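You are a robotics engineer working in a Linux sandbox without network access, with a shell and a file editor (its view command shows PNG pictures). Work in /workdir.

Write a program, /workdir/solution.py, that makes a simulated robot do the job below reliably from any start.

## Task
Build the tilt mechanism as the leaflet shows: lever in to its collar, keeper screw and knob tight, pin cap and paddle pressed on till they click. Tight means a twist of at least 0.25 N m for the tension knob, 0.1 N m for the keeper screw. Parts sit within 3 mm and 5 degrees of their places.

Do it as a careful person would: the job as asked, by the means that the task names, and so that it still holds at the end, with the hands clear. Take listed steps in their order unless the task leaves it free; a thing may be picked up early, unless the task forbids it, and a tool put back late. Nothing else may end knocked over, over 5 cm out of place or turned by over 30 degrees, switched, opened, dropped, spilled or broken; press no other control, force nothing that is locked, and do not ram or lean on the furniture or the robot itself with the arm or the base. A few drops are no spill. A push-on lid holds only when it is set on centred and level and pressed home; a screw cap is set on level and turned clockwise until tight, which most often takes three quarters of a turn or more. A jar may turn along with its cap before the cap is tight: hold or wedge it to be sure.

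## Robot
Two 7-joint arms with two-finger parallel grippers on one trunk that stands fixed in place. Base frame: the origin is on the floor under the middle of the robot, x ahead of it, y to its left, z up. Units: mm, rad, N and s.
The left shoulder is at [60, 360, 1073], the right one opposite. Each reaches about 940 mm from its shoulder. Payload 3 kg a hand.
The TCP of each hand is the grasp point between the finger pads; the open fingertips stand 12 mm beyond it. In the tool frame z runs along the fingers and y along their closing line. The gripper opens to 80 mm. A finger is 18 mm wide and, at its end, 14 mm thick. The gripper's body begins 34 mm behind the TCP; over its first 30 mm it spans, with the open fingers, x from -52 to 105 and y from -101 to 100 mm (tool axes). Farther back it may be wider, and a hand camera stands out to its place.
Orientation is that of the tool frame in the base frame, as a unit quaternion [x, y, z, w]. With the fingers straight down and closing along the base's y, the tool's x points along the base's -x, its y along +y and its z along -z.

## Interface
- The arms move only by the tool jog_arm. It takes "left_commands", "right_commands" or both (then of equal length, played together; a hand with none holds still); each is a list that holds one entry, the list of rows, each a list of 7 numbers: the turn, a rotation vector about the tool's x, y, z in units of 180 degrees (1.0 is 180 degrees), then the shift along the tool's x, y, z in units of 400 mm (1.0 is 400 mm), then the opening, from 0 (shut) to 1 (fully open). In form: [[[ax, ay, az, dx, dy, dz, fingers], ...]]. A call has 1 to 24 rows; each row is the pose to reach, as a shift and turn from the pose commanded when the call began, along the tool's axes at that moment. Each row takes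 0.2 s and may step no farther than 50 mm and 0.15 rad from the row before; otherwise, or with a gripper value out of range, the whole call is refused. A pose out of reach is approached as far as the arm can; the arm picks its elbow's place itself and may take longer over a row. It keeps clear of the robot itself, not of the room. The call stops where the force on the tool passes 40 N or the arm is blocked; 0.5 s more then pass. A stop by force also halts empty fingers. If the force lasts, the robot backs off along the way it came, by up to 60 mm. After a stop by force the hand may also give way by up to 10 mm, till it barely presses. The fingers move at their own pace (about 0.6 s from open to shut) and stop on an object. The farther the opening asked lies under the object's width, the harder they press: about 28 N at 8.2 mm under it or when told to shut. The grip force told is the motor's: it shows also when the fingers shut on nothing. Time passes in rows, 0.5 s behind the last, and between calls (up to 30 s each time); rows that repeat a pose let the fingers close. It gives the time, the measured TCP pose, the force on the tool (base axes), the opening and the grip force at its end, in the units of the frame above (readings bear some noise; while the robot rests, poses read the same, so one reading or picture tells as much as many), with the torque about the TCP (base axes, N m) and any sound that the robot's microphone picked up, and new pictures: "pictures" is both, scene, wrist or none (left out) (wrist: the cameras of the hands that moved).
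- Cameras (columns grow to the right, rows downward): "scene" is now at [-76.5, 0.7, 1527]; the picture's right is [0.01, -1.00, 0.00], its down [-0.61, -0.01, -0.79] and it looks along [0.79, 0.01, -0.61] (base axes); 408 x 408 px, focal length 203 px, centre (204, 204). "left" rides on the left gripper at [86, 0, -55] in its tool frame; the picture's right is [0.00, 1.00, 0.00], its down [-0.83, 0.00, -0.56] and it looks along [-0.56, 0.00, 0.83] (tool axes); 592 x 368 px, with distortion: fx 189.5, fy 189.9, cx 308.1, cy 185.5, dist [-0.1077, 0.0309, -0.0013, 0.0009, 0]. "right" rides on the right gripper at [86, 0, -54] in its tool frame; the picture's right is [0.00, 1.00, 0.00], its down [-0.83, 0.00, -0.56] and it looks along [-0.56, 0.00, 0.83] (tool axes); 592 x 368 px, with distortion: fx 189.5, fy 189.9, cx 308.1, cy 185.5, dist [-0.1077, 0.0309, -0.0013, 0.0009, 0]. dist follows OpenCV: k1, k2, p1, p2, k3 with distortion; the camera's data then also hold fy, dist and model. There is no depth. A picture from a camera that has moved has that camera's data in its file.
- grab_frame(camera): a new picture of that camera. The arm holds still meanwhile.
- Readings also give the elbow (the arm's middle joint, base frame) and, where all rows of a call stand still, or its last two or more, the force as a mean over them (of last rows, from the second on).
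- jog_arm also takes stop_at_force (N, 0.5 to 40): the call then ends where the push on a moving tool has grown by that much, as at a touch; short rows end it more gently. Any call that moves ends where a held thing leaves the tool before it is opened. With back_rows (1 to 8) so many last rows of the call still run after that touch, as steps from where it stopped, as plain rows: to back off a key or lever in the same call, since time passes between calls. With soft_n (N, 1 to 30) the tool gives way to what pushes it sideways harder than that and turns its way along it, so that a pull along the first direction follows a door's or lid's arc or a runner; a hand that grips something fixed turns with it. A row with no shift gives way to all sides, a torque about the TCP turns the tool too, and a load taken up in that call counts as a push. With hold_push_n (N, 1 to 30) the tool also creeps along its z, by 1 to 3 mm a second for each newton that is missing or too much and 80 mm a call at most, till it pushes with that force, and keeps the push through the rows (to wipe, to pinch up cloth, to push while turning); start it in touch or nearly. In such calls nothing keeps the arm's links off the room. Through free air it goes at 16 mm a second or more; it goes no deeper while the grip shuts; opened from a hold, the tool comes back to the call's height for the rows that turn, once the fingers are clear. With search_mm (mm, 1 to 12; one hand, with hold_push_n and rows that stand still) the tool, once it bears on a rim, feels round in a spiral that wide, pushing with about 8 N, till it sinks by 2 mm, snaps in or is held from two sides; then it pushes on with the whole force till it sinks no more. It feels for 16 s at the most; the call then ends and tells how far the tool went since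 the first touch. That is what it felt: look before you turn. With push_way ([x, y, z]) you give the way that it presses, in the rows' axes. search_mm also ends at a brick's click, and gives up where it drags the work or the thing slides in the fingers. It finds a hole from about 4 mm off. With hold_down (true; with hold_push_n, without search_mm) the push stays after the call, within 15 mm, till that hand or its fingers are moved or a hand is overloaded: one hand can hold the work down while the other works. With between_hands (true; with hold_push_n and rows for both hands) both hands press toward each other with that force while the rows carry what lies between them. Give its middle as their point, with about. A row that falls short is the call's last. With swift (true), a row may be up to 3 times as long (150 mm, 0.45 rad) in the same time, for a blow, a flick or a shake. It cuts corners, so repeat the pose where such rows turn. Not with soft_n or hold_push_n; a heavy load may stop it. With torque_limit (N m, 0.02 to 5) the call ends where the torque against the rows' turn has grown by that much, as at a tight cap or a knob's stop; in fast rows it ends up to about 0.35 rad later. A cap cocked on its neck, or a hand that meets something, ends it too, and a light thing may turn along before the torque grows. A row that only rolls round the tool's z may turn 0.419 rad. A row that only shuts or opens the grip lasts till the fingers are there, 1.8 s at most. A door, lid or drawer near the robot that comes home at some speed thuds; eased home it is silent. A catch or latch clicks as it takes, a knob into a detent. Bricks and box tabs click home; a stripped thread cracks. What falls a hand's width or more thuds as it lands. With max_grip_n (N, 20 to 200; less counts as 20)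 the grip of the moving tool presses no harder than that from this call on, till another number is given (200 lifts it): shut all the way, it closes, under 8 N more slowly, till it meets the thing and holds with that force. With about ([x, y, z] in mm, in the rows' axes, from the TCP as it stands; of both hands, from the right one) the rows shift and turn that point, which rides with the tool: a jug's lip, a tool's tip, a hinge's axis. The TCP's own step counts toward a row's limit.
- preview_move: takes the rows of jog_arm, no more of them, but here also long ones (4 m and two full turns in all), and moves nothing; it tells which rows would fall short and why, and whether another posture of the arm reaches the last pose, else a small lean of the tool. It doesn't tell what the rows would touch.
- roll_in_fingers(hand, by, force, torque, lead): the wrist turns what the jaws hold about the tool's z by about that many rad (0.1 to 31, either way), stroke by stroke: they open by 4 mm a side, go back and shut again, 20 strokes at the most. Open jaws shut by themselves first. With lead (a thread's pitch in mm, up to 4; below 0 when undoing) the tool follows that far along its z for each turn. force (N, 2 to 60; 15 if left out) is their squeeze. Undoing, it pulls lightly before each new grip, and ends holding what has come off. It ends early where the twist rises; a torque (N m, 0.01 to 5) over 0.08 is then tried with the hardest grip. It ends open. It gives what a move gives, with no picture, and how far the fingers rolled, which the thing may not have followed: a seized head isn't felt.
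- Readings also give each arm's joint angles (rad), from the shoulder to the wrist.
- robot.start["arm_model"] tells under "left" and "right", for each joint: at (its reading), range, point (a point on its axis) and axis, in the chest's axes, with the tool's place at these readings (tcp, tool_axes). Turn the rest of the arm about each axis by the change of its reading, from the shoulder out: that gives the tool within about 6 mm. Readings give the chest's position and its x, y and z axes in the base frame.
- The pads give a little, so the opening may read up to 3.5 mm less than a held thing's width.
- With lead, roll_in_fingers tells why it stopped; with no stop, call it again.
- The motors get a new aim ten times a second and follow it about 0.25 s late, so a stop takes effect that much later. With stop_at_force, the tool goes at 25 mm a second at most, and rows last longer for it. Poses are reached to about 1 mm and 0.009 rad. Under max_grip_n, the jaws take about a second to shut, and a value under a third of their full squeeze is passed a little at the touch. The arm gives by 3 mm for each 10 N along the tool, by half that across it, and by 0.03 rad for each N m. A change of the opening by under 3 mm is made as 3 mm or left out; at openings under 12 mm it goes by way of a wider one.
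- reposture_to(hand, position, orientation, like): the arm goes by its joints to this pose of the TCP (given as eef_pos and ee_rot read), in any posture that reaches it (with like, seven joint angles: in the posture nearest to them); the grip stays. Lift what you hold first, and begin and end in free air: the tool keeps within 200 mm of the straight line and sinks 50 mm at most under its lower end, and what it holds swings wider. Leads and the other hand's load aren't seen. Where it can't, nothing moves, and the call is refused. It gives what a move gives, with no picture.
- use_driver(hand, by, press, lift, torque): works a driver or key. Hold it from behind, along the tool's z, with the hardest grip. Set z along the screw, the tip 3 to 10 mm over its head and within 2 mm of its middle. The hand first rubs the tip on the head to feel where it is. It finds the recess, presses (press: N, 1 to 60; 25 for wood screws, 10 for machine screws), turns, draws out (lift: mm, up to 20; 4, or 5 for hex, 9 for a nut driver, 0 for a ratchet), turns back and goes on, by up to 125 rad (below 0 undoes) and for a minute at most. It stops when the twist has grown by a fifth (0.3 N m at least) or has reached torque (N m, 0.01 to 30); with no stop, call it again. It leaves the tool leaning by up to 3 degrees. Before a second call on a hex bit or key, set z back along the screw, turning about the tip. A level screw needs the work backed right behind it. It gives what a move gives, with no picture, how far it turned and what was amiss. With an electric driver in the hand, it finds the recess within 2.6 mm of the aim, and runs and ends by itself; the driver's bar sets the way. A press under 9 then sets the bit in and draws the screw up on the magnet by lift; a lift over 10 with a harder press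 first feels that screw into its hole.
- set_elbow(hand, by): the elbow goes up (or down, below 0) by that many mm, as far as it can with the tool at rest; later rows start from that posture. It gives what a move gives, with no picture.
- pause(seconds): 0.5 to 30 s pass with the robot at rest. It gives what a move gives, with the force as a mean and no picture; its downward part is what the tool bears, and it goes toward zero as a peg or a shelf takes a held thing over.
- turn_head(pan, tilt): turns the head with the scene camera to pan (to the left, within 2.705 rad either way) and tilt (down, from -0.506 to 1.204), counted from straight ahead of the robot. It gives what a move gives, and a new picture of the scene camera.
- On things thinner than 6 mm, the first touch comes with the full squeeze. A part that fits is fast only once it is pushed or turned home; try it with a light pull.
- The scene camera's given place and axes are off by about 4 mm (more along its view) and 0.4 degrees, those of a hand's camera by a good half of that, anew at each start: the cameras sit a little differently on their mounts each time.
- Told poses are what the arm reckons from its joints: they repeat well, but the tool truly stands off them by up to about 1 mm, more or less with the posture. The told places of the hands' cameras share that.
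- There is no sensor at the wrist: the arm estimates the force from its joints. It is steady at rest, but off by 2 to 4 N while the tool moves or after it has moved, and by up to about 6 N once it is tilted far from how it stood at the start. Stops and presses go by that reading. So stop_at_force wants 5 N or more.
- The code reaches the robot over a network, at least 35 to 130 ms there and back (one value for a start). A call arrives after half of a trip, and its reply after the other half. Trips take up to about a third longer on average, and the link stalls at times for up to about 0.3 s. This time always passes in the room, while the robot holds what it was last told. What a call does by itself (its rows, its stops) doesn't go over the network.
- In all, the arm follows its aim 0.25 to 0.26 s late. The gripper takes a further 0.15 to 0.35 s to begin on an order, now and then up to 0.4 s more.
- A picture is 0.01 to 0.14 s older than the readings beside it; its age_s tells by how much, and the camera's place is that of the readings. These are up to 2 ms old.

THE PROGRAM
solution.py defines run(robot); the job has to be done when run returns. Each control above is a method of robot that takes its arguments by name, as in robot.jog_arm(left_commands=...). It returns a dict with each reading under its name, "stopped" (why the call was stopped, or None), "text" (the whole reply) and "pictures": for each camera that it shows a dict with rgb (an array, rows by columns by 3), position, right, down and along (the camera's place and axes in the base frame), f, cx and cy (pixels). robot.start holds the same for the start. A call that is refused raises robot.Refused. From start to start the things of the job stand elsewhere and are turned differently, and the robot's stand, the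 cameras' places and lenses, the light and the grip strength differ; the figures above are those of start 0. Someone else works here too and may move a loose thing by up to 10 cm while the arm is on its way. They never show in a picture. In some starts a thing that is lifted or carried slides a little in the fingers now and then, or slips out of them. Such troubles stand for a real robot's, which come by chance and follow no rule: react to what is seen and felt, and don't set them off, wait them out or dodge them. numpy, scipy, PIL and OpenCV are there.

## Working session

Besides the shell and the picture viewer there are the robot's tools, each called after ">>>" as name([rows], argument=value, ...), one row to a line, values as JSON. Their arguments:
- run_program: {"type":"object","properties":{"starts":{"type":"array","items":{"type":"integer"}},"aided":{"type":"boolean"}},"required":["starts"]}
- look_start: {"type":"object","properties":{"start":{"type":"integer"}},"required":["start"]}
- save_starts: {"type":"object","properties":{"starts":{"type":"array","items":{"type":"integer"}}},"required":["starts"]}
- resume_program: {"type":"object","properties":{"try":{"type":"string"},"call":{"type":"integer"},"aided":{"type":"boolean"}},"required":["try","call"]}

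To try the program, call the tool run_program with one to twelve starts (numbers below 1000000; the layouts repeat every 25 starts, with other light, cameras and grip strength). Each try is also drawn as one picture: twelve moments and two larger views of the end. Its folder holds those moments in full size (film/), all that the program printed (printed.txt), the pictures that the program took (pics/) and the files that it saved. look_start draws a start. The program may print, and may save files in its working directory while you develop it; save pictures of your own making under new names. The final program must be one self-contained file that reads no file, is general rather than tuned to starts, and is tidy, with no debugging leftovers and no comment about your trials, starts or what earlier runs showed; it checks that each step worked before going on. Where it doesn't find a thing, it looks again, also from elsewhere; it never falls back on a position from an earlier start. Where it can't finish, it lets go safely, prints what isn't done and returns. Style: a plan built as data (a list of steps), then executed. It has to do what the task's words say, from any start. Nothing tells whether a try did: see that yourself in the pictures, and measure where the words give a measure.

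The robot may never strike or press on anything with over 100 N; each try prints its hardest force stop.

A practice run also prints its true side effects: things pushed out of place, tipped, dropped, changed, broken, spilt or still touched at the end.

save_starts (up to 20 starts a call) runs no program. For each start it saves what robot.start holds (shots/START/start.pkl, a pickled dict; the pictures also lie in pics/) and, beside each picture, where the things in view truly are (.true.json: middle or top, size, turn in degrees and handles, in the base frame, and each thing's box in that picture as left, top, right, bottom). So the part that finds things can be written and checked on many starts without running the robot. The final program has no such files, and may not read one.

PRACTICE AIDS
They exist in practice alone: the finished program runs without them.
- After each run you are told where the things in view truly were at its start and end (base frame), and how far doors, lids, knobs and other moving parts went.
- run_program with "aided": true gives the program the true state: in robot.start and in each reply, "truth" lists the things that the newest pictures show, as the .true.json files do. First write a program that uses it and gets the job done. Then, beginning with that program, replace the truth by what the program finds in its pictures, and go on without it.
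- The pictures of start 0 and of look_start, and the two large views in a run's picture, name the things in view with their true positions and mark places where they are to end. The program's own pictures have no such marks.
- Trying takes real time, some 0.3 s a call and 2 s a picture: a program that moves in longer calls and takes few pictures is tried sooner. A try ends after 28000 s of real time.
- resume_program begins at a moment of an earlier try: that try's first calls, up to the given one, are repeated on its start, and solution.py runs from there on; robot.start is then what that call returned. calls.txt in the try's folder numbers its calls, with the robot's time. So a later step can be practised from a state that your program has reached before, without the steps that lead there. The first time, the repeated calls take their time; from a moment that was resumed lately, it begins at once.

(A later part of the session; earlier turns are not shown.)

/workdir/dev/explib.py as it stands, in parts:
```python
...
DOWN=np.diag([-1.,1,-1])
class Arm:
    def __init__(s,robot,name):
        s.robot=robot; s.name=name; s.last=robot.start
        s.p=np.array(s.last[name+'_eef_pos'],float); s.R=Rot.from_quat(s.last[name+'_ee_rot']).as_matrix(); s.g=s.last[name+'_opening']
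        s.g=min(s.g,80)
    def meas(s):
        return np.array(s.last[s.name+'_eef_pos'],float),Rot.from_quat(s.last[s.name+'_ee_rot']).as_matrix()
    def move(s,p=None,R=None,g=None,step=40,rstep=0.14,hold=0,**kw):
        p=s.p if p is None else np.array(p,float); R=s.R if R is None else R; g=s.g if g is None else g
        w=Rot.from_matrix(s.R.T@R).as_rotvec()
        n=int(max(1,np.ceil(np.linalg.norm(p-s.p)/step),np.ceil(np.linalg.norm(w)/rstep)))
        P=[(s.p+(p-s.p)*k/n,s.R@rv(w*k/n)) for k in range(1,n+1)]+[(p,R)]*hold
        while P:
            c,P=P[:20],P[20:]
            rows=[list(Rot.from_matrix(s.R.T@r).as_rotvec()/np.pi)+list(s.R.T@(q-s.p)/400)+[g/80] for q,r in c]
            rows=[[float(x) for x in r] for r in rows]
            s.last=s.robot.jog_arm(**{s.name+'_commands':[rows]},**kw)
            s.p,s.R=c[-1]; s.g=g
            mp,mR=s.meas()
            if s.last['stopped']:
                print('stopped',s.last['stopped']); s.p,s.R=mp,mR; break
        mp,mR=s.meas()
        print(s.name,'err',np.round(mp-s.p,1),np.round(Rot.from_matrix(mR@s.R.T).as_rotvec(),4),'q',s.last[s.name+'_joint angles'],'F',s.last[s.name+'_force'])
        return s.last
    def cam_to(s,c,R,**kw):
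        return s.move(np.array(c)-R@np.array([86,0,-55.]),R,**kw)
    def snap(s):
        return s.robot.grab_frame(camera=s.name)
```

```bash
cd /workdir; ls runs/003_start0 runs/003_start0/pics; cat runs/003_start0/calls.txt | head -30; cat > dev/mont.py <<'E'
import sys,glob
from PIL import Image,ImageDraw
# usage: mont.py out cols scale crop(l,t,r,b or -) files...
out,cols,sc,crop=sys.argv[1],int(sys.argv[2]),float(sys.argv[3]),sys.argv[4]
ims=[]
for f in sys.argv[5:]:
    im=Image.open(f).convert('RGB')
    if crop!='-': im=im.crop(tuple(map(int,crop.split(','))))
    if 'left' in f.split('/')[-1] or 'right' in f.split('/')[-1]: im=im.rotate(180)
    im=im.resize((int(im.width*sc),int(im.height*sc)),Image.BICUBIC)
    ImageDraw.Draw(im).text((3,3),f.split('/')[-1][:-4],fill=(255,255,0))
    ims.append(im)
w=max(i.width for i in ims);h=max(i.height for i in ims)
M=Image.new('RGB',(w*cols,h*((len(ims)+cols-1)//cols)))
for k,i in enumerate(ims): M.paste(i,(k%cols*w,k//cols*h))
M.save(out)
E
python3 dev/mont.py tmp/a.png 3 0.8 - $(ls runs/003_start0/pics/*right.png | tail -9)
```

```text
runs/003_start0:
calls.txt
film
film.png
pics
printed.txt
solution.py

runs/003_start0/pics:
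000_left.json
000_left.png
000_right.json
000_right.png
000_scene.json
000_scene.png
004_right.json
004_right.png
006_right.json
006_right.png
008_right.json
008_right.png
011_right.json
011_right.png
013_right.json
013_right.png
015_right.json
015_right.png
018_right.json
018_right.png
020_right.json
020_right.png
022_right.json
022_right.png
025_right.json
025_right.png
1 2.3 s jog_arm
2 5.6 s jog_arm
3 5.7 s grab_frame
4 7.0 s jog_arm
5 7.1 s grab_frame
6 9.4 s jog_arm
7 9.5 s grab_frame
8 10.9 s jog_arm
9 11.0 s grab_frame
10 13.1 s jog_arm
11 13.2 s grab_frame
12 14.8 s jog_arm
13 14.8 s grab_frame
14 16.2 s jog_arm
15 16.3 s grab_frame
16 18.3 s jog_arm
17 18.4 s grab_frame
18 19.8 s jog_arm
19 19.9 s grab_frame
20 21.4 s jog_arm
21 21.5 s grab_frame
```

View /workdir/tmp/a.png

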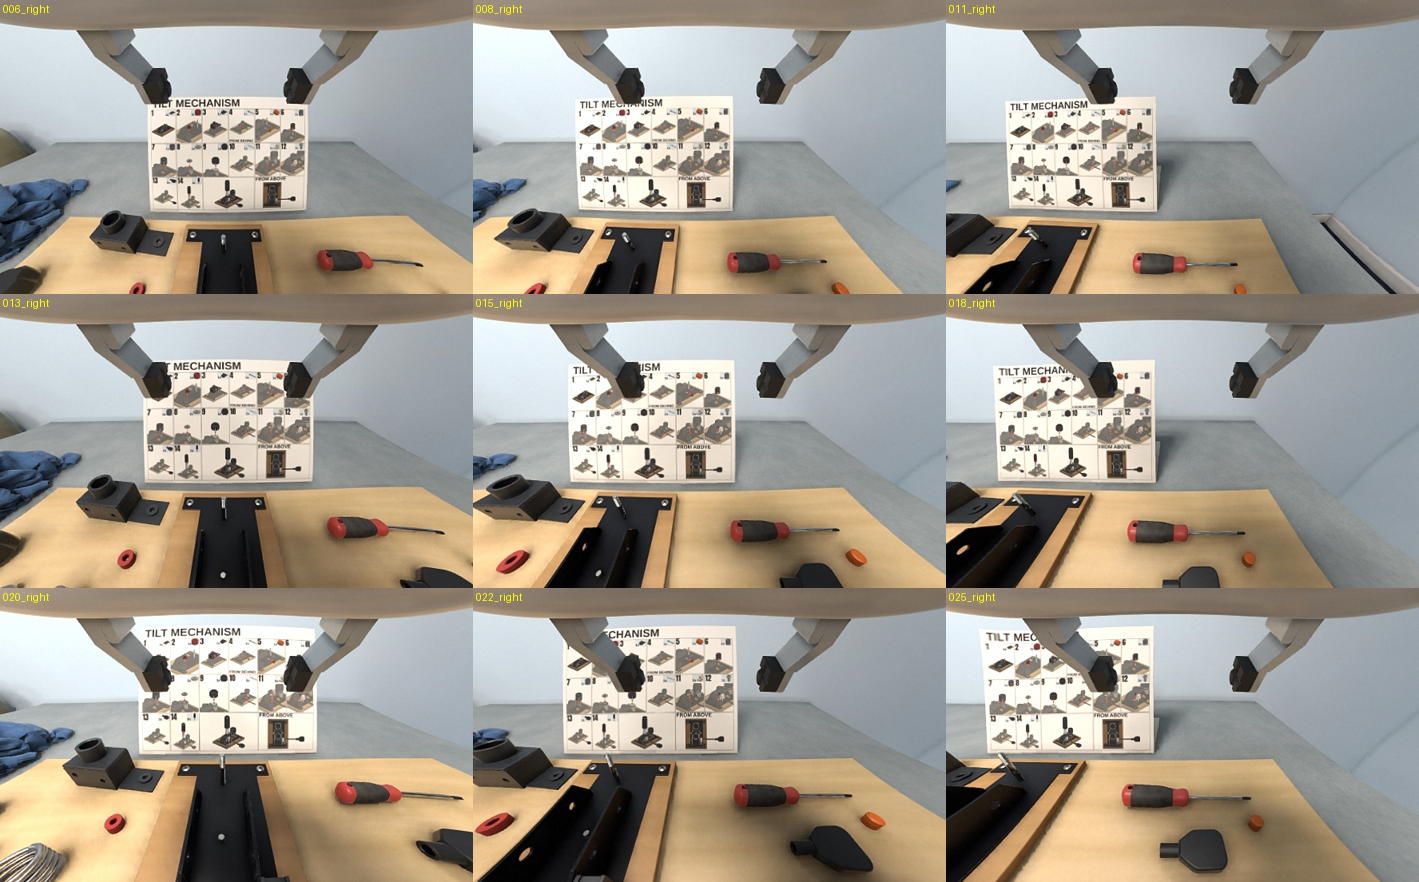

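```bash
cd /workdir; cat > dev/camlib.py <<'E'
import numpy as np, json, cv2
from PIL import Image
def load(path):
    path=path.replace('.png','').replace('.json','')
    d=json.load(open(path+'.json')); d['rgb']=np.array(Image.open(path+'.png').convert('RGB')); return d
def axes(p): return np.array([p['right'],p['down'],p['along']],float)
def proj(p,X):
    X=np.asarray(X,float); c=(X-np.array(p['position']))@axes(p).T
    z=np.maximum(c[...,2],1e-3); x=c[...,0]/z; y=c[...,1]/z
    k1,k2,p1,p2,k3=p.get('dist',[0]*5); r2=x*x+y*y; d=1+k1*r2+k2*r2*r2+k3*r2**3
    xd=x*d+2*p1*x*y+p2*(r2+2*x*x); yd=y*d+p1*(r2+2*y*y)+2*p2*x*y
    return np.stack([p['f']*xd+p['cx'],p.get('fy',p['f'])*yd+p['cy']],-1)
def ray(p,uv):
    uv=np.asarray(uv,float); xd=(uv[...,0]-p['cx'])/p['f']; yd=(uv[...,1]-p['cy'])/p.get('fy',p['f'])
    k1,k2,p1,p2,k3=p.get('dist',[0]*5); x,y=xd.copy(),yd.copy()
    for _ in range(30):
        r2=x*x+y*y; d=1+k1*r2+k2*r2*r2+k3*r2**3
        x,y=(xd-2*p1*x*y-p2*(r2+2*x*x))/d,(yd-p1*(r2+2*y*y)-2*p2*x*y)/d
    v=np.stack([x,y,np.ones_like(x)],-1)@axes(p)
    return v/np.linalg.norm(v,axis=-1,keepdims=True)
def tri(obs):
    A=np.zeros((3,3));b=np.zeros(3)
    for p,uv in obs:
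        d=ray(p,uv);M=np.eye(3)-np.outer(d,d);A+=M;b+=M@np.array(p['position'])
    return np.linalg.solve(A,b)
def onz(p,uv,z):
    d=ray(p,uv);o=np.array(p['position']);return o+d*((z-o[2])/d[...,2])[...,None]
def ortho(p,o,ex,ey,W,H,res,interp=cv2.INTER_CUBIC):
    u,v=np.meshgrid(np.arange(W)*res,np.arange(H)*res)
    X=np.array(o,float)+u[...,None]*np.array(ex,float)+v[...,None]*np.array(ey,float)
    m=proj(p,X).astype(np.float32)
    return cv2.remap(p['rgb'],m[...,0],m[...,1],interp)
E
cat > dev/t1.py <<'E'
import sys; sys.path.insert(0,'dev')
from camlib import *
def uv(x,y,col,row): return [591-(x-473*col)/0.8,367-(y-294*row)/0.8]
P=lambda n: load(f'runs/003_start0/pics/{n}_right')
print(tri([(P('006'),uv(150,211,0,0)),(P('008'),uv(579,210,1,0)),(P('011'),uv(1009,211,2,0)),(P('025'),uv(988,752,2,2))]))
print(tri([(P('006'),uv(306,211,0,0)),(P('008'),uv(732,210,1,0)),(P('011'),uv(1157,211,2,0)),(P('025'),uv(1153,752,2,2))]))
print(tri([(P('008'),uv(733,96,1,0)),(P('011'),uv(1156,97,2,0)),(P('025'),uv(1153,626,2,2))]))
print(tri([(P('008'),uv(574,99,1,0)),(P('011'),uv(1005,101,2,0)),(P('025'),uv(979,630,2,2))]))
E
python3 dev/t1.py; python3 -c "import numba" ; pip list 2>/dev/null; which gcc cc g++
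```

```text
[958.43260806 236.7544359  744.44630698]
[ 963.51813389 -181.57437967  745.3515718 ]
[1112.64178727 -181.74035926 1003.86388065]
[1118.93978595  250.48751375 1003.81677566]Traceback (most recent call last):
  File "<string>", line 1, in <module>
    import numba
ModuleNotFoundError: No module named 'numba'
which: no gcc in (/usr/local/sbin:/usr/local/bin:/usr/sbin:/usr/bin:/sbin:/bin)
which: no cc in (/usr/local/sbin:/usr/local/bin:/usr/sbin:/usr/bin:/sbin:/bin)
which: no g++ in (/usr/local/sbin:/usr/local/bin:/usr/sbin:/usr/bin:/sbin:/bin)
```

```bash
cd /workdir; cat > dev/kin.py <<'E'
import numpy as np,pickle
from scipy.spatial.transform import Rotation as Rot
from scipy.optimize import least_squares
S=pickle.load(open('/workdir/shots/0/start.pkl','rb'))
M=S['arm_model']; CH=np.array(S['chest position'])
def rv(v): return Rot.from_rotvec(v).as_matrix()
def Rz(d): return rv([0,0,np.radians(d)])
def Ry(d): return rv([0,np.radians(d),0])
def Rx(d): return rv([np.radians(d),0,0])
DOWN=np.diag([-1.,1,-1])
def rod(a,t):
    K=np.array([[0,-a[2],a[1]],[a[2],0,-a[0]],[-a[1],a[0],0]]); return np.eye(3)+np.sin(t)*K+(1-np.cos(t))*K@K
def fk(h,q,full=False):
    m=M[h];R=np.eye(3);t=np.zeros(3);ax=[];pt=[]
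    for a,p,q0,qq in zip(m['axis'],m['point'],m['at'],q):
        a=np.array(a)/np.linalg.norm(a);p=np.array(p);ax.append(R@a);pt.append(R@p+t+CH)
        r=rod(a,qq-q0); t=t+R@(p-r@p); R=R@r
    P=R@np.array(m['tcp'])+t+CH; RR=R@np.array(m['tool_axes']).T
    return (P,RR,np.array(ax),np.array(pt)) if full else (P,RR)
def ik(h,P,R,q0=None,margin=0.03,it=120):
    m=M[h];q=np.array(m['at'] if q0 is None else q0,float);lim=np.array(m['range'])
    for i in range(it):
        p,r,ax,pt=fk(h,q,True)
        e=np.r_[(P-p)/300,Rot.from_matrix(R@r.T).as_rotvec()]
        if np.linalg.norm(e)<3e-4: break
        J=np.vstack([np.cross(ax,p-pt).T/300,ax.T])
        free=np.ones(7)
        for _ in range(3):
            Jf=J*free
            dq=Jf.T@np.linalg.solve(Jf@Jf.T+1e-3*np.eye(6),e)
            blk=((q<=lim[:,0]+margin+1e-9)&(dq<0))|((q>=lim[:,1]-margin-1e-9)&(dq>0))
            if not blk.any(): break
            free[blk]=0
        dq*=min(1,0.3/np.abs(dq).max())
        q=np.clip(q+dq,lim[:,0]+margin,lim[:,1]-margin)
    p,r=fk(h,q)
    return q,np.linalg.norm(P-p),np.linalg.norm(Rot.from_matrix(R@r.T).as_rotvec())
if __name__=='__main__':
    print(fk('right',[0.077,0.559,0.119,1.737,-0.3,0.447,0.408]))
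    for h in ('left','right'):
      for z in (760,850,950,1050):
        out=[]
        for y in (-450,-300,-150,0,150,300,450):
            q=None;best=0
            for x in range(600,1000,10):
                q,e,a=ik(h,np.array([x,y,z]),DOWN,q)
                if e<1 and a<.01 and q[3]>0.45: best=x
                else: break
            out.append(best)
        print(h,z,out)
E
python3 dev/kin.py
```

```text
(array([ 789.06952768, -223.66175775,  950.37052075]), array([[-0.91204002, -0.00183934,  0.41009721],
       [-0.00102217,  0.99999761,  0.00221264],
       [-0.41010025,  0.00159884, -0.91203973]]))
left 760 [0, 0, 670, 770, 830, 850, 850]
left 850 [0, 0, 680, 780, 840, 860, 860]
left 950 [0, 0, 680, 770, 830, 860, 850]
left 1050 [0, 0, 650, 750, 810, 840, 830]
right 760 [850, 850, 830, 770, 670, 0, 0]
right 850 [860, 860, 840, 780, 680, 0, 0]
right 950 [850, 860, 830, 770, 680, 0, 0]
right 1050 [830, 840, 810, 750, 650, 0, 0]
```

```bash
cd /workdir; cat > dev/t2.py <<'E'
import sys; sys.path.insert(0,'dev')
from kin import *
import json
o=np.array([961,0,745.]); up=np.array([154,0,259.]); up/=np.linalg.norm(up); n=np.array([-up[2],0,up[0]])
res={}
for h,ys in (('left',(300,230,160,90)),('right',(-130,-60,10,80))):
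  sh=np.array([60,360 if h=='left' else -360,1073.])
  out=[]
  for v in (205,130,55):
    for y in ys:
        T=o+up*v+[0,y,0]
        best=None
        for pitch in (-50,-60,-70,-80):
            yaw=np.degrees(np.arctan2(T[1]-sh[1],T[0]-sh[0]))*0.7
            R=Rz(yaw)@Ry(pitch)@DOWN
            d=R@np.array([-np.sin(np.radians(12)),0,np.cos(np.radians(12))])
            q=None
            for dist in range(300,90,-10):
                c=T-d*dist; P=c-R@np.array([86,0,-55.])
                if (P-o)@n<50 or c[2]<880: break
                q,e,a=ik(h,P,R,q)
                if e>1 or a>.01 or q[3]<0.55: break
                if best is None or dist<best[0]: best=(dist,pitch,yaw,P.tolist(),c.round().tolist())
        print(h,v,y,best and (best[0],best[1],best[4]))
E
python3 dev/t2.py
```

```text
left 205 300 (160, -70, [907.0, 307.0, 943.0])
left 205 230 (160, -70, [908.0, 244.0, 943.0])
left 205 160 (180, -70, [889.0, 184.0, 946.0])
left 205 90 (190, -70, [881.0, 124.0, 948.0])
left 130 300 (140, -60, [894.0, 306.0, 900.0])
left 130 230 (140, -60, [895.0, 242.0, 900.0])
left 130 160 (160, -60, [877.0, 182.0, 906.0])
left 130 90 (170, -60, [869.0, 121.0, 909.0])
left 55 300 (190, -50, [822.0, 308.0, 881.0])
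left 55 230 (190, -50, [822.0, 246.0, 881.0])
left 55 160 (190, -50, [823.0, 185.0, 881.0])
left 55 90 (190, -50, [825.0, 123.0, 881.0])
right 205 -130 (180, -70, [890.0, -158.0, 946.0])
right 205 -60 (200, -70, [872.0, -100.0, 949.0])
right 205 10 (220, -70, [855.0, -43.0, 952.0])
right 205 80 (240, -80, [836.0, 12.0, 913.0])
right 130 -130 (160, -60, [877.0, -155.0, 906.0])
right 130 -60 (180, -60, [860.0, -96.0, 912.0])
right 130 10 (200, -70, [836.0, -40.0, 885.0])
right 130 80 (220, -70, [819.0, 16.0, 887.0])
right 55 -130 (190, -50, [824.0, -158.0, 881.0])
right 55 -60 (190, -50, [825.0, -96.0, 881.0])
right 55 10 (200, -50, [819.0, -36.0, 886.0])
right 55 80 (230, -50, [796.0, 18.0, 900.0])
```

```bash
cd /workdir; cat dev/explib.py > solution.py; sed -i 's/            mp,mR=s.meas()\n            if/XX/' solution.py; python3 - <<'E'
s=open('/workdir/dev/explib.py').read()
s=s.replace("            if s.last['stopped']:","            if np.linalg.norm(mp-s.p)>5: print('short',s.last['text'][:200]); s.p,s.R=mp,mR; break\n            if s.last['stopped']:")
s=s.replace("        print(s.name,'err'","        if s.verbose: print(s.name,'err'").replace("class Arm:","class Arm:\n    verbose=False")
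open('/workdir/dev/explib.py','w').write(s)
E
cat dev/explib.py > solution.py; cat >> solution.py <<'E'
def run(robot):
    L=Arm(robot,'left'); Rr=Arm(robot,'right')
    rng=np.random.default_rng(0)
    def tour(A,pts,sy):
        for (x,y,z,pitch) in pts:
            yaw=np.degrees(np.arctan2(y-sy,x-60))*0.7
            for k in range(4):
                R=Rz(yaw+rng.normal()*2)@Ry(pitch+rng.normal()*1.5)@DOWN@Rz(rng.normal()*4)
                A.cam_to(np.array([x,y,z])+rng.normal(size=3)*[1,5,2],R,hold=1); A.snap()
    Rr.move([450,-400,1100])
    L.move([600,300,1080],Ry(-60)@DOWN)
    tour(L,[(900,230,945,-70),(885,170,946,-70),(875,115,948,-70),(860,50,948,-70),(845,40,912,-60),(862,110,909,-60),(875,170,906,-60),(888,230,902,-60),(845,230,890,-45),(845,170,890,-45),(845,110,890,-45),(835,50,890,-45)],360)
    L.move([700,300,1050]); L.move([500,420,1100],DOWN)
    Rr.move([600,-300,1080],Ry(-60)@DOWN)
    tour(Rr,[(886,-160,946,-70),(870,-100,949,-70),(852,-43,952,-70),(832,10,950,-70),(815,15,905,-60),(835,-40,905,-60),(858,-96,910,-60),(874,-155,906,-60),(845,-155,890,-45),(840,-100,890,-45),(825,-45,890,-45),(805,10,895,-45)],-360)
E
```

```text
(no output)
```

>>> run_program(starts=[0])

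```text
start 0: the program ran to its end; ended at 135 s after 197 calls; force stops 0; side effects: none; picture: runs/004_start0/film.png
truly, at the start (base frame, mm): mechanism plate middle [790.0, 40.0, 790.0], turned -90.0 degrees; rubber stop middle [793.0, 190.0, 756.0], turned -55.0 degrees; rocker housing middle [883.0, 233.0, 787.0], turned 175.0 degrees; pivot pin middle [626.0, 321.0, 763.0], turned -180.0 degrees; tension spring middle [742.0, 238.0, 769.0], turned -172.0 degrees; spring sleeve middle [668.0, 465.0, 764.0], turned -113.0 degrees; spring washer middle [755.0, 325.0, 758.0], turned -90.0 degrees; height lever middle [621.0, -190.0, 763.0], turned -180.0 degrees; lever keeper middle [678.0, -375.0, 769.0], turned 100.0 degrees; short gas lift middle [682.0, -240.0, 777.0], turned 0.0 degrees; pin cap middle [793.0, -341.0, 757.0], turned -54.0 degrees; tension knob middle [799.0, 399.0, 770.0], turned 126.0 degrees; keeper screw middle [626.0, -462.0, 744.0], turned 16.0 degrees; height paddle middle [763.0, -249.0, 757.0], turned 97.0 degrees
truly, at the end (base frame, mm): mechanism plate middle [790.0, 40.0, 790.0], turned -90.0 degrees; rocker housing middle [883.0, 233.0, 787.0], turned 175.0 degrees; pivot pin middle [626.0, 321.0, 763.0], turned -180.0 degrees; tension spring middle [742.0, 238.0, 769.0], turned -172.0 degrees; spring sleeve middle [668.0, 465.0, 764.0], turned -113.0 degrees; short gas lift middle [682.0, -240.0, 777.0], turned 0.0 degrees; tension knob middle [799.0, 399.0, 770.0], turned 126.0 degrees; leaflet middle [1058.0, 29.0, 873.0], turned -89.0 degrees; mechanism parts board middle [760.0, 0.0, 757.0], turned -90.0 degrees
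ce: 0.0
left_jo
short clock: 63.6
left_eef_pos: [938.2, 74.6, 913.1]
left_ee_rot: [0.103, 0.918, -0.034, 0.382]
left_force: [0.2, -1.1, -2.7]
left_moment: [0.04, -0.16, 0.07]
left_opening: 80.1
left_grasp_force: 0.0
left_j
short clock: 64.4
left_eef_pos: [936.2, 70.2, 911.3]
left_ee_rot: [0.099, 0.918, -0.032, 0.382]
left_force: [-0.1, -0.2, -1.1]
left_moment: [-0.2, -0.14, -0.09]
left_opening: 80.1
left_grasp_force: 0.0
left
short clock: 65.5
left_eef_pos: [932.8, 57.8, 912.3]
left_ee_rot: [0.092, 0.917, -0.049, 0.384]
left_force: [-0.1, -1.3, -2.1]
left_moment: [0.03, -0.12, 0.04]
left_opening: 80.1
left_grasp_force: 0.1
left_
short clock: 66.4
left_eef_pos: [932.1, 55.6, 913.0]
left_ee_rot: [0.086, 0.919, -0.052, 0.38]
left_force: [-0.5, -1.8, -1.7]
left_moment: [0.06, -0.19, 0.0]
left_opening: 80.1
left_grasp_force: 0.1
left_jo
short clock: 123.0
left_eef_pos: [499.0, 420.7, 1098.5]
left_ee_rot: [-0.002, 1.0, 0.0, 0.004]
left_force: [0.2, 0.1, -0.6]
left_moment: [0.03, -0.02, -0.05]
left_opening: 80.1
left_grasp_force: 0.0
left_jo
short clock: 125.5
left_eef_pos: [498.8, 420.9, 1098.5]
left_ee_rot: [-0.002, 1.0, 0.0, 0.004]
left_force: [0.6, 0.3, -0.9]
left_moment: [0.13, -0.04, 0.01]
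left_opening: 80.1
left_grasp_force: 0.0
left_joi
short clock: 128.0
left_eef_pos: [499.1, 420.6, 1098.5]
left_ee_rot: [-0.002, 1.0, 0.0, 0.004]
left_force: [0.2, 0.2, -1.1]
left_moment: [0.08, -0.09, -0.03]
left_opening: 80.1
left_grasp_force: 0.0
left_jo
short clock: 129.1
left_eef_pos: [499.0, 420.8, 1098.5]
left_ee_rot: [-0.002, 1.0, 0.0, 0.004]
left_force: [0.1, 0.0, -1.0]
left_moment: [0.08, -0.07, -0.03]
left_opening: 80.1
left_grasp_force: 0.0
left_jo
short clock: 130.8
left_eef_pos: [499.1, 420.7, 1098.5]
left_ee_rot: [-0.002, 1.0, 0.0, 0.004]
left_force: [0.5, -0.4, -0.8]
left_moment: [0.04, -0.09, -0.01]
left_opening: 80.1
left_grasp_force: 0.2
left_j
short clock: 132.6
left_eef_pos: [499.0, 420.7, 1098.5]
left_ee_rot: [-0.002, 1.0, 0.0, 0.004]
left_force: [0.6, -0.9, -0.7]
left_moment: [0.12, -0.05, 0.0]
left_opening: 80.1
left_grasp_force: 0.0
left_joi
short clock: 133.6
left_eef_pos: [499.0, 420.8, 1098.5]
left_ee_rot: [-0.002, 1.0, 0.0, 0.004]
left_force: [0.9, -0.9, -1.0]
left_moment: [0.17, -0.09, 0.03]
left_opening: 80.1
left_grasp_force: 0.2
left_jo
short clock: 134.6
left_eef_pos: [499.0, 420.8, 1098.5]
left_ee_rot: [-0.002, 1.0, 0.0, 0.004]
left_force: [0.8, -0.7, -1.0]
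left_moment: [0.15, -0.1, 0.04]
left_opening: 80.1
left_grasp_force: 0.0
left_joi
```

```bash
cd /workdir; cat > dev/sr.py <<'E'
import sys,glob; sys.path.insert(0,'dev')
from camlib import *
o=np.array([1058,29,873.]); yaw=np.radians(1.0)
ex=np.array([np.sin(yaw),-np.cos(yaw),0]); f=np.array([np.cos(yaw),np.sin(yaw),0]); up=f*np.sin(np.radians(30.5))+[0,0,np.cos(np.radians(30.5))]
o=o-f*18
res=0.25; W,H=int(450/res),int(330/res)
O=o-ex*225+up*165
files=sorted(glob.glob('runs/004_start0/pics/*left.png')+glob.glob('runs/004_start0/pics/*right.png'))
files=[x for x in files if '000_' not in x]
pics=[load(x) for x in files]
# gripper mask from temporal variance
mask={}
for h in('left','right'):
    st=np.array([p['rgb'].mean(2) for p,x in zip(pics,files) if h in x]); sd=st.std(0)
    m=(sd<14).astype(np.uint8); m[:150]=0
    m=cv2.morphologyEx(m,cv2.MORPH_OPEN,np.ones((3,3)))
    m=np.zeros_like(m)
    cv2.fillPoly(m,[np.array([[0,320],[110,320],[185,262],[192,230],[240,230],[240,295],[200,335],[420,335],[372,295],[372,230],[420,230],[425,262],[500,320],[592,320],[592,368],[0,368]])],1)
    mask[h]=cv2.dilate(m,np.ones((7,7)))
def warp(p,h,Hm,sc=1):
    u,v=np.meshgrid(np.arange(W//sc,dtype=np.float32)*sc,np.arange(H//sc,dtype=np.float32)*sc)
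    w=Hm[2,0]*u+Hm[2,1]*v+Hm[2,2]
    u,v=(Hm[0,0]*u+Hm[0,1]*v+Hm[0,2])/w,(Hm[1,0]*u+Hm[1,1]*v+Hm[1,2])/w
    X=O+u[...,None]*ex*res-v[...,None]*up*res
    m=proj(p,X).astype(np.float32)
    im=cv2.remap(p['rgb'].astype(np.float32),m[...,0],m[...,1],cv2.INTER_LANCZOS4)
    ok=cv2.remap(1-mask[h].astype(np.float32),m[...,0],m[...,1],cv2.INTER_LINEAR)>.99
    jx=np.gradient(m,axis=1);jy=np.gradient(m,axis=0)
    dens=np.minimum(np.linalg.norm(jx,axis=2),np.linalg.norm(jy,axis=2))/sc/res
    return im,ok,dens
Hs=[np.eye(3) for p in pics]
hs=['left' if 'left' in x else 'right' for x in files]
def fuse(sc,pw,idx):
    A=0;B=0
    for i in idx:
        im,ok,d=warp(pics[i],hs[i],Hs[i],sc); w=cv2.GaussianBlur(cv2.erode(ok.astype(np.float32),np.ones((9,9))),(0,0),6/sc)*ok*d**pw
        g=235/np.percentile(im[ok][::50],80,axis=0)
        A=A+im*g*w[...,None];B=B+w
    return A/(B[...,None]+1e-9)
def hp(im):
    g=im.mean(2).astype(np.float32); return cv2.GaussianBlur(g,(0,0),1)-cv2.GaussianBlur(g,(0,0),8)
sc=3
idx=list(range(len(pics)))
for it in range(3):
    ref=hp(fuse(sc,4,idx)); good=[]
    for i in range(len(pics)):
        im,ok,d=warp(pics[i],hs[i],Hs[i],sc)
        ok[:20]=0;ok[-25:]=0;ok[:,:20]=0;ok[:,-20:]=0
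        try:
            cc,Hm=cv2.findTransformECC(ref,hp(im),np.eye(3,dtype=np.float32),cv2.MOTION_HOMOGRAPHY,(3,30,1e-5),cv2.erode(ok.astype(np.uint8),np.ones((15,15))),5 if it==0 else 1)
            S=np.diag([sc,sc,1.]); Hs[i]=Hs[i]@S@Hm@np.linalg.inv(S)
            if cc>.75: good.append(i)
        except Exception as e: pass
    print(it,len(good)); idx=good
F=fuse(1,8,idx).astype(np.float32)
np.save('tmp/leaf.npy',F)
G=F+1.6*(F-cv2.GaussianBlur(F,(0,0),2.5))
Image.fromarray(np.clip(G,0,255).astype(np.uint8)).save('tmp/leaf.png')
E
time python3 dev/sr.py
```

```text
0 42
1 44
2 44
numpy/linalg/_linalg.py:2828: RuntimeWarning: overflow encountered in multiply
  s = (x.conj() * x).real
/workdir/dev/sr.py:36: RuntimeWarning: overflow encountered in power
  im,ok,d=warp(pics[i],hs[i],Hs[i],sc); w=cv2.GaussianBlur(cv2.erode(ok.astype(np.float32),np.ones((9,9))),(0,0),6/sc)*ok*d**pw
/workdir/dev/sr.py:36: RuntimeWarning: invalid value encountered in multiply
  im,ok,d=warp(pics[i],hs[i],Hs[i],sc); w=cv2.GaussianBlur(cv2.erode(ok.astype(np.float32),np.ones((9,9))),(0,0),6/sc)*ok*d**pw
numpy/linalg/_linalg.py:2829: RuntimeWarning: overflow encountered in reduce
  return sqrt(add.reduce(s, axis=axis, keepdims=keepdims))
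/workdir/dev/sr.py:58: RuntimeWarning: invalid value encountered in cast
  Image.fromarray(np.clip(G,0,255).astype(np.uint8)).save('tmp/leaf.png')

real	1m0.526s
user	1m3.883s
sys	0m6.515s
```

View /workdir/tmp/leaf.png

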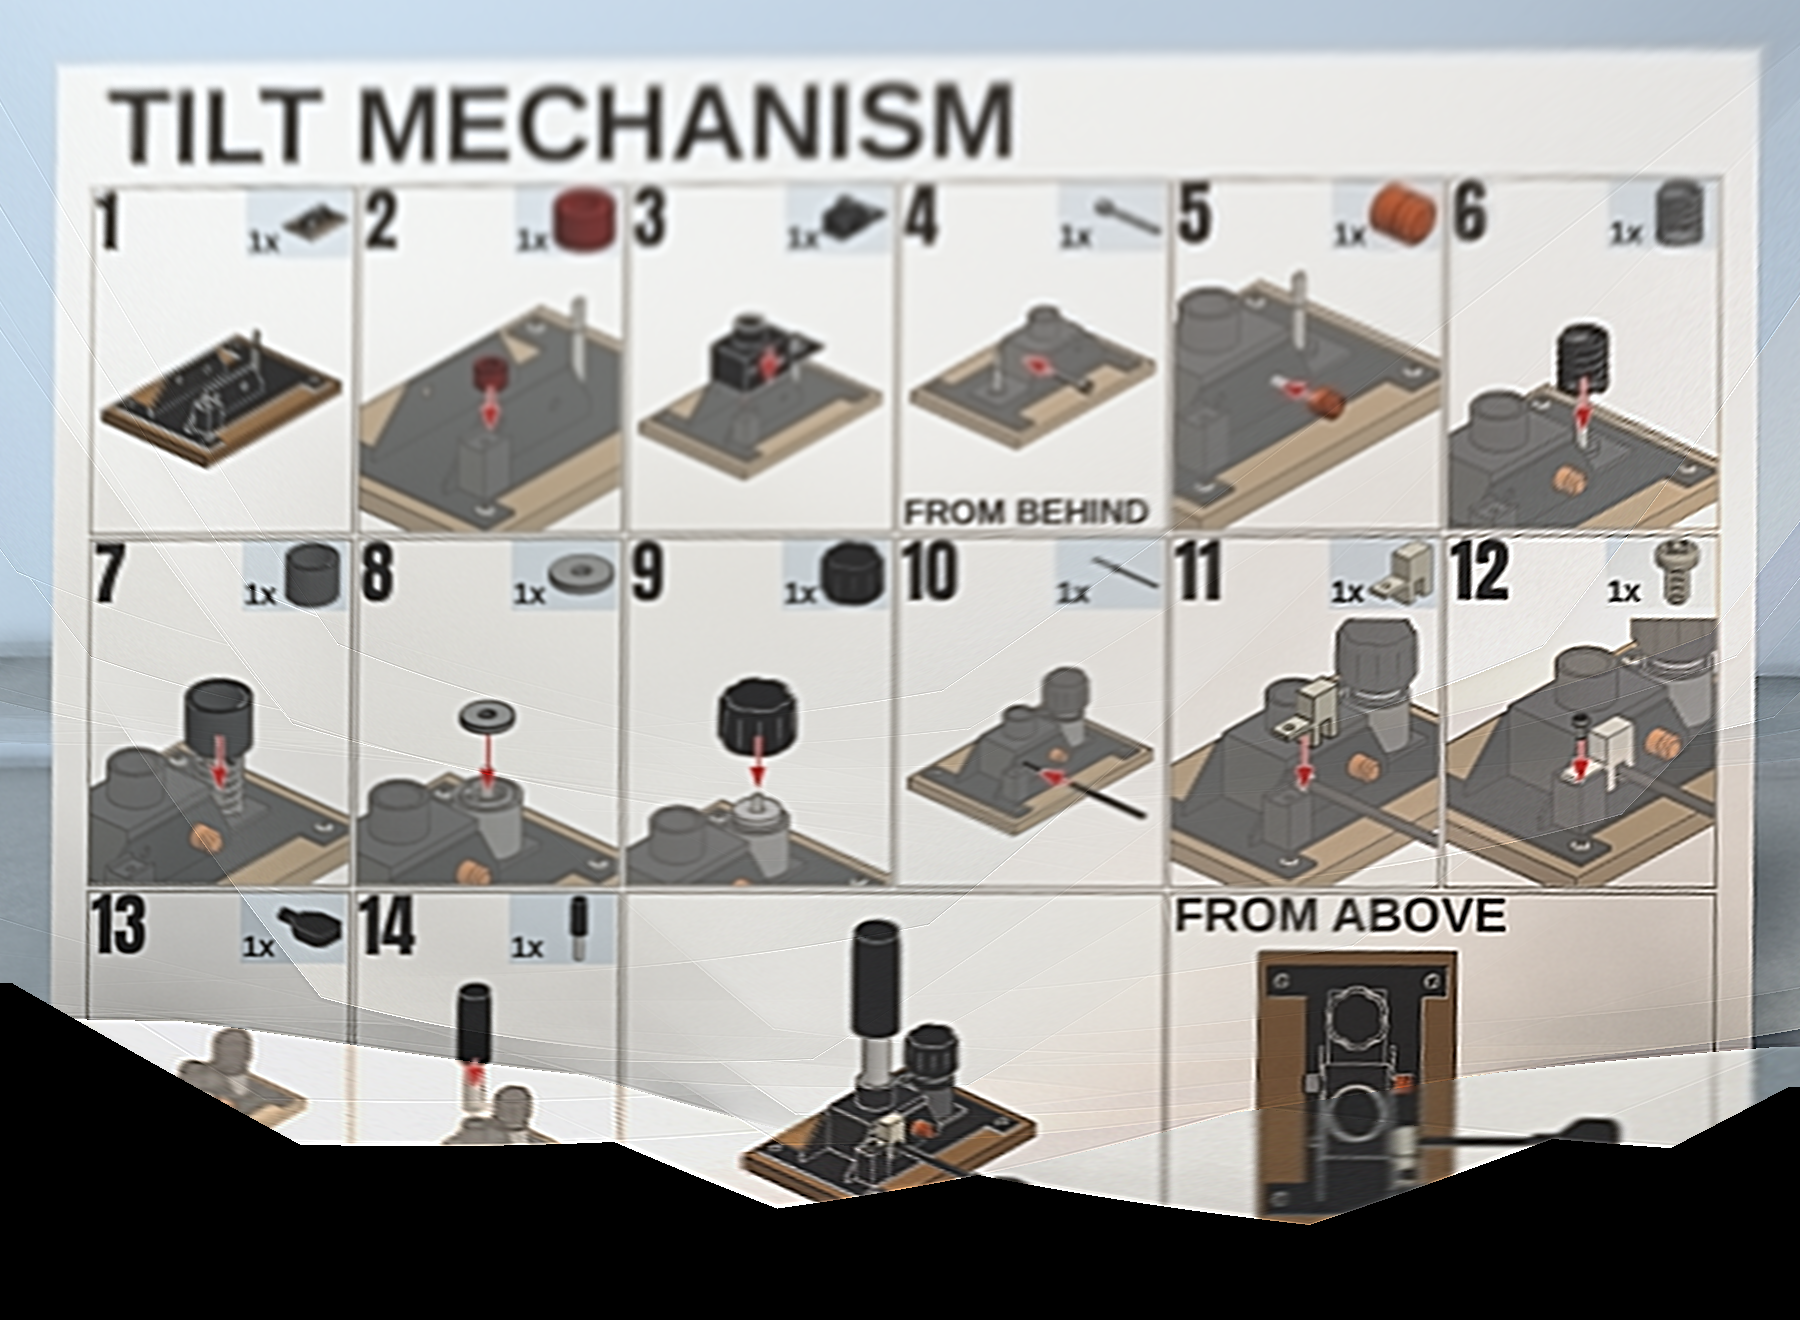

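```bash
cd /workdir; cat > dev/sr2.py <<'E'
s=open('dev/sr.py').read()
s=s.replace("res=0.25; W,H=int(450/res),int(330/res)","res=0.25; W,H=int(450/res),int(130/res)").replace("O=o-ex*225+up*165","O=o-ex*225-up*35")
s=s.replace("pics=[load(x) for x in files]","files=[x for x in files if load(x)['along'][2]<-0.13]+sorted(glob.glob('runs/003_start0/pics/02*right.png'));pics=[load(x) for x in files]")
s=s.replace("if cc>.75","if cc>.6 and np.abs(Hm[:2,2]).max()<25").replace("tmp/leaf","tmp/leaf2").replace("F=fuse(1,8,idx)","F=fuse(1,5,idx)")
exec(s)
E
python3 dev/sr2.py 2>&1 | tail -3
```

```text
0 35
1 35
2 35
```

View /workdir/tmp/leaf2.png

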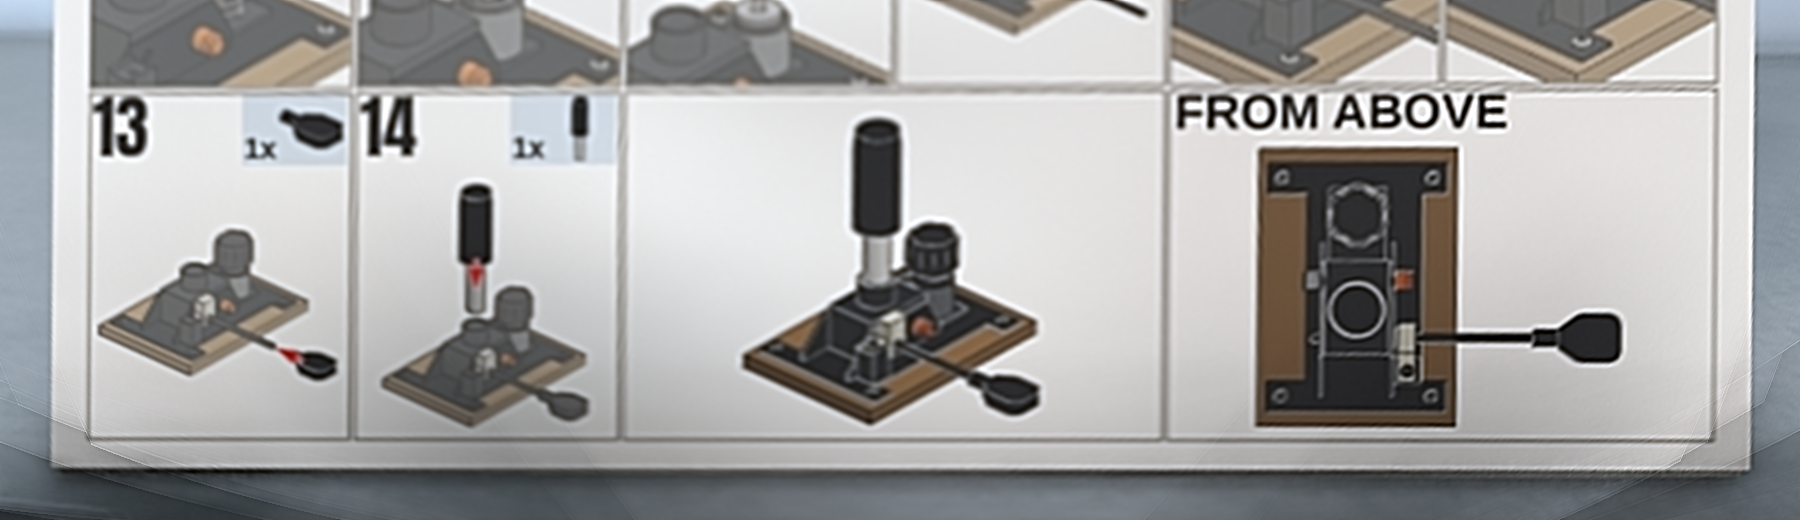

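```bash
cd /workdir
cat dev/explib.py > solution.py; cat >> solution.py <<'E'
def look(A,T,dist,el,az):
    # camera axis points at T from elevation el, heading az; camera on the robot side of the fingers
    R=Rz(az)@Ry(-(56-el))@DOWN
    d=R@np.array([-.56,0,.83])
    A.cam_to(np.array(T)-d*dist,R,hold=1); return A.snap()
def run(robot):
    L=Arm(robot,'left'); Rr=Arm(robot,'right')
    T=[790,140,790]
    Rr.move([450,-400,1100])
    for el,az,d in ((56,0,200),(70,0,190),(45,0,170),(50,-45,180),(45,-90,170),(56,-90,180),(45,-60,170),(45,-120,190),(50,45,180),(50,90,190),(75,90,190)):
        look(L,T,d,el,az)
    L.move([700,300,1000],DOWN)
    for T in ([695,300,790],[841,361,770],[755,425,760],[784,514,770],[701,560,765],[664,470,756],[626,421,763]):
        for el,az in ((75,0),(45,0),(45,-70)):
            look(L,T,165 if T[2]>780 else 150,el,az)
    L.move([500,420,1100],DOWN)
    for T in ([621,-50,763],[621,-140,763],[682,-90,790],[763,-149,760],[779,-214,770],[795,-282,760],[835,-150,764],[640,-280,760]):
        for el,az in ((75,0),(45,0),(45,70)):
            look(Rr,T,160,el,az)
    for el,az,d in ((45,90,190),(45,60,180),(56,45,190)):
        look(Rr,[770,140,800],d,el,az)
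E
```

```text
(no output)
```

>>> run_program(starts=[19], aided=true)

```text
start 19: the program ran to its end; ended at 145 s after 122 calls; force stops 0; side effects: none; picture: runs/005_start19/film.png
truly, at the start (base frame, mm): mechanism plate middle [790.0, 140.0, 790.0], turned -90.0 degrees; rubber stop middle [664.0, 470.0, 756.0], turned -90.0 degrees; rocker housing middle [695.0, 300.0, 787.0], turned -90.0 degrees; pivot pin middle [626.0, 421.0, 763.0], turned -180.0 degrees; tension spring middle [841.0, 361.0, 769.0], turned -8.0 degrees; spring sleeve middle [701.0, 560.0, 765.0], turned 137.0 degrees; spring washer middle [755.0, 425.0, 758.0], turned -90.0 degrees; height lever middle [621.0, -90.0, 763.0], turned -180.0 degrees; lever keeper middle [779.0, -214.0, 769.0], turned 77.0 degrees; short gas lift middle [682.0, -140.0, 777.0], turned 0.0 degrees; pin cap middle [795.0, -282.0, 757.0], turned 83.0 degrees; tension knob middle [784.0, 514.0, 770.0], turned -113.0 degrees; height paddle middle [763.0, -149.0, 757.0], turned 94.0 degrees; cross screwdriver middle [835.0, -150.0, 764.0], turned -90.0 degrees
truly, at the end (base frame, mm): mechanism plate middle [790.0, 140.0, 790.0], turned -90.0 degrees; rubber stop middle [664.0, 470.0, 756.0], turned -90.0 degrees; rocker housing middle [695.0, 300.0, 787.0], turned -90.0 degrees; pivot pin middle [626.0, 421.0, 763.0], turned -180.0 degrees; tension spring middle [841.0, 361.0, 769.0], turned -8.0 degrees; spring sleeve middle [701.0, 560.0, 765.0], turned 137.0 degrees; spring washer middle [755.0, 425.0, 758.0], turned -90.0 degrees; height lever middle [621.0, -90.0, 763.0], turned -180.0 degrees; lever keeper middle [779.0, -214.0, 769.0], turned 77.0 degrees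; short gas lift middle [682.0, -140.0, 777.0], turned 0.0 degrees; tension knob middle [784.0, 514.0, 770.0], turned -113.0 degrees; height paddle middle [763.0, -149.0, 757.0], turned 94.0 degrees; mechanism parts board middle [760.0, 100.0, 757.0], turned -90.0 degrees; cross screwdriver middle [835.0, -150.0, 764.0], turned -90.0 degrees; leaflet middle [1076.0, 97.0, 873.0], turned -88.0 degrees
short clock: 17.6
left_eef_pos: [804.3, 173.9, 888.8]
left_ee_rot: [0.864, 0.496, -0.067, 0.056]
left_force: [-0.8, 0.4, -0.6]
left_moment: [-0.05, -0.17, -0.07]
left_opening: 80.0
left_grasp_force: 0.0
lef
short clock: 38.0
left_eef_pos: [820.8, 351.1, 843.4]
left_ee_rot: [0.152, 0.983, -0.014, -0.106]
left_force: [-0.4, 0.0, 0.3]
left_moment: [0.12, 0.07, -0.12]
left_opening: 80.0
left_grasp_force: 0.1
left_
short clock: 52.1
left_eef_pos: [797.7, 502.7, 833.1]
left_ee_rot: [0.092, 0.987, -0.012, -0.13]
left_force: [0.4, -0.9, -1.0]
left_moment: [0.2, 0.07, -0.09]
left_opening: 80.0
left_grasp_force: 0.0
left_j
short clock: 105.4
left_eef_pos: [500.4, 418.6, 1100.1]
left_ee_rot: [-0.002, 1.0, 0.003, 0.002]
left_force: [1.6, 0.0, -0.1]
left_moment: [0.06, 0.1, -0.02]
left_opening: 80.0
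left_grasp_force: 0.1
left_jo
short clock: 112.5
left_eef_pos: [500.4, 418.6, 1100.1]
left_ee_rot: [-0.002, 1.0, 0.003, 0.002]
left_force: [0.8, 0.9, -0.4]
left_moment: [0.0, -0.1, -0.09]
left_opening: 80.0
left_grasp_force: 0.0
left_jo
short clock: 119.5
left_eef_pos: [500.3, 418.7, 1100.1]
left_ee_rot: [-0.002, 1.0, 0.003, 0.002]
left_force: [1.2, -0.2, -1.7]
left_moment: [0.01, 0.17, 0.01]
left_opening: 80.0
left_grasp_force: 0.0
left_j
short clock: 126.7
left_eef_pos: [500.3, 418.6, 1100.1]
left_ee_rot: [-0.002, 1.0, 0.003, 0.002]
left_force: [2.2, -0.6, -0.2]
left_moment: [0.05, 0.02, 0.06]
left_opening: 80.0
left_grasp_force: 0.0
left_j
short clock: 142.2
left_eef_pos: [500.1, 419.0, 1100.2]
left_ee_rot: [-0.002, 1.0, 0.003, 0.002]
left_force: [1.9, 0.0, -0.4]
left_moment: [0.15, 0.1, 0.04]
left_opening: 80.0
left_grasp_force: 0.1
left_joi
short clock: 144.8
left_eef_pos: [500.4, 418.7, 1100.2]
left_ee_rot: [-0.002, 1.0, 0.003, 0.002]
left_force: [1.5, 0.9, -0.3]
left_moment: [-0.06, -0.05, -0.12]
left_opening: 80.0
left_grasp_force: 0.1
left
```

```bash
cd /workdir; sed -i "s/print('short',s.last\['text'\]\[:200\])/print('short',np.round(mp-s.p))/" dev/explib.py; ls runs/005_start19/pics/*.png | xargs -n1 basename | tr '\n' ' '; cat > dev/view.py <<'E'
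import sys; sys.path.insert(0,'/workdir/dev')
from camlib import *
from PIL import ImageDraw
def virt(p,T,size,N=400,gamma=0.6):
    """virtual pinhole looking at T, upright, size mm across at T"""
    o=np.array(p['position']);d=np.array(T,float)-o;D=np.linalg.norm(d);d/=D
    r=np.cross(d,[0,0,1.]); 
    if np.linalg.norm(r)<.2: r=-np.array(p['right']); r=r-d*(r@d)
    r/=np.linalg.norm(r);dn=np.cross(d,r)
    im=ortho(p,np.array(T)-(r+dn)*size/2,r,dn,N,N,size/N,cv2.INTER_LANCZOS4)
    return (255*(im/255.)**gamma).astype(np.uint8)
def sheet(ims,cols,out,labels=None):
    h,w=ims[0].shape[:2];M=Image.new('RGB',(w*cols,h*((len(ims)+cols-1)//cols)))
    for k,i in enumerate(ims):
        M.paste(Image.fromarray(i),(k%cols*w,k//cols*h))
        if labels: ImageDraw.Draw(M).text((k%cols*w+3,k//cols*h+3),str(labels[k]),fill=(255,255,0))
    M.save(out)
E
python3 - <<'E'
import sys,glob; sys.path.insert(0,'/workdir/dev')
from view import *
F=sorted(glob.glob('runs/005_start19/pics/*t.png'))[2:]
idx=[0,1,2,4,5,7,9,56,57]
sheet([virt(load(F[i]),[790,140,790],300,520,0.5) for i in idx],3,'tmp/a.png',[F[i][-13:] for i in idx])
E
```

```text
000_left.png 000_right.png 000_scene.png 004_left.png 006_left.png 008_left.png 010_left.png 013_left.png 015_left.png 017_left.png 020_left.png 024_left.png 026_left.png 028_left.png 032_left.png 034_left.png 037_left.png 039_left.png 041_left.png 044_left.png 046_left.png 048_left.png 051_left.png 053_left.png 055_left.png 058_left.png 060_left.png 062_left.png 065_left.png 067_left.png 069_left.png 072_left.png 074_left.png 076_left.png 079_left.png 083_right.png 085_right.png 087_right.png 090_right.png 092_right.png 095_right.png 097_right.png 099_right.png 102_right.png 104_right.png 106_right.png 109_right.png 111_right.png 113_right.png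 116_right.png 118_right.png 120_right.png 123_right.png 125_right.png 127_right.png 130_right.png 132_right.png 134_right.png 137_right.png 139_right.png 141_right.png 143_right.png 
```

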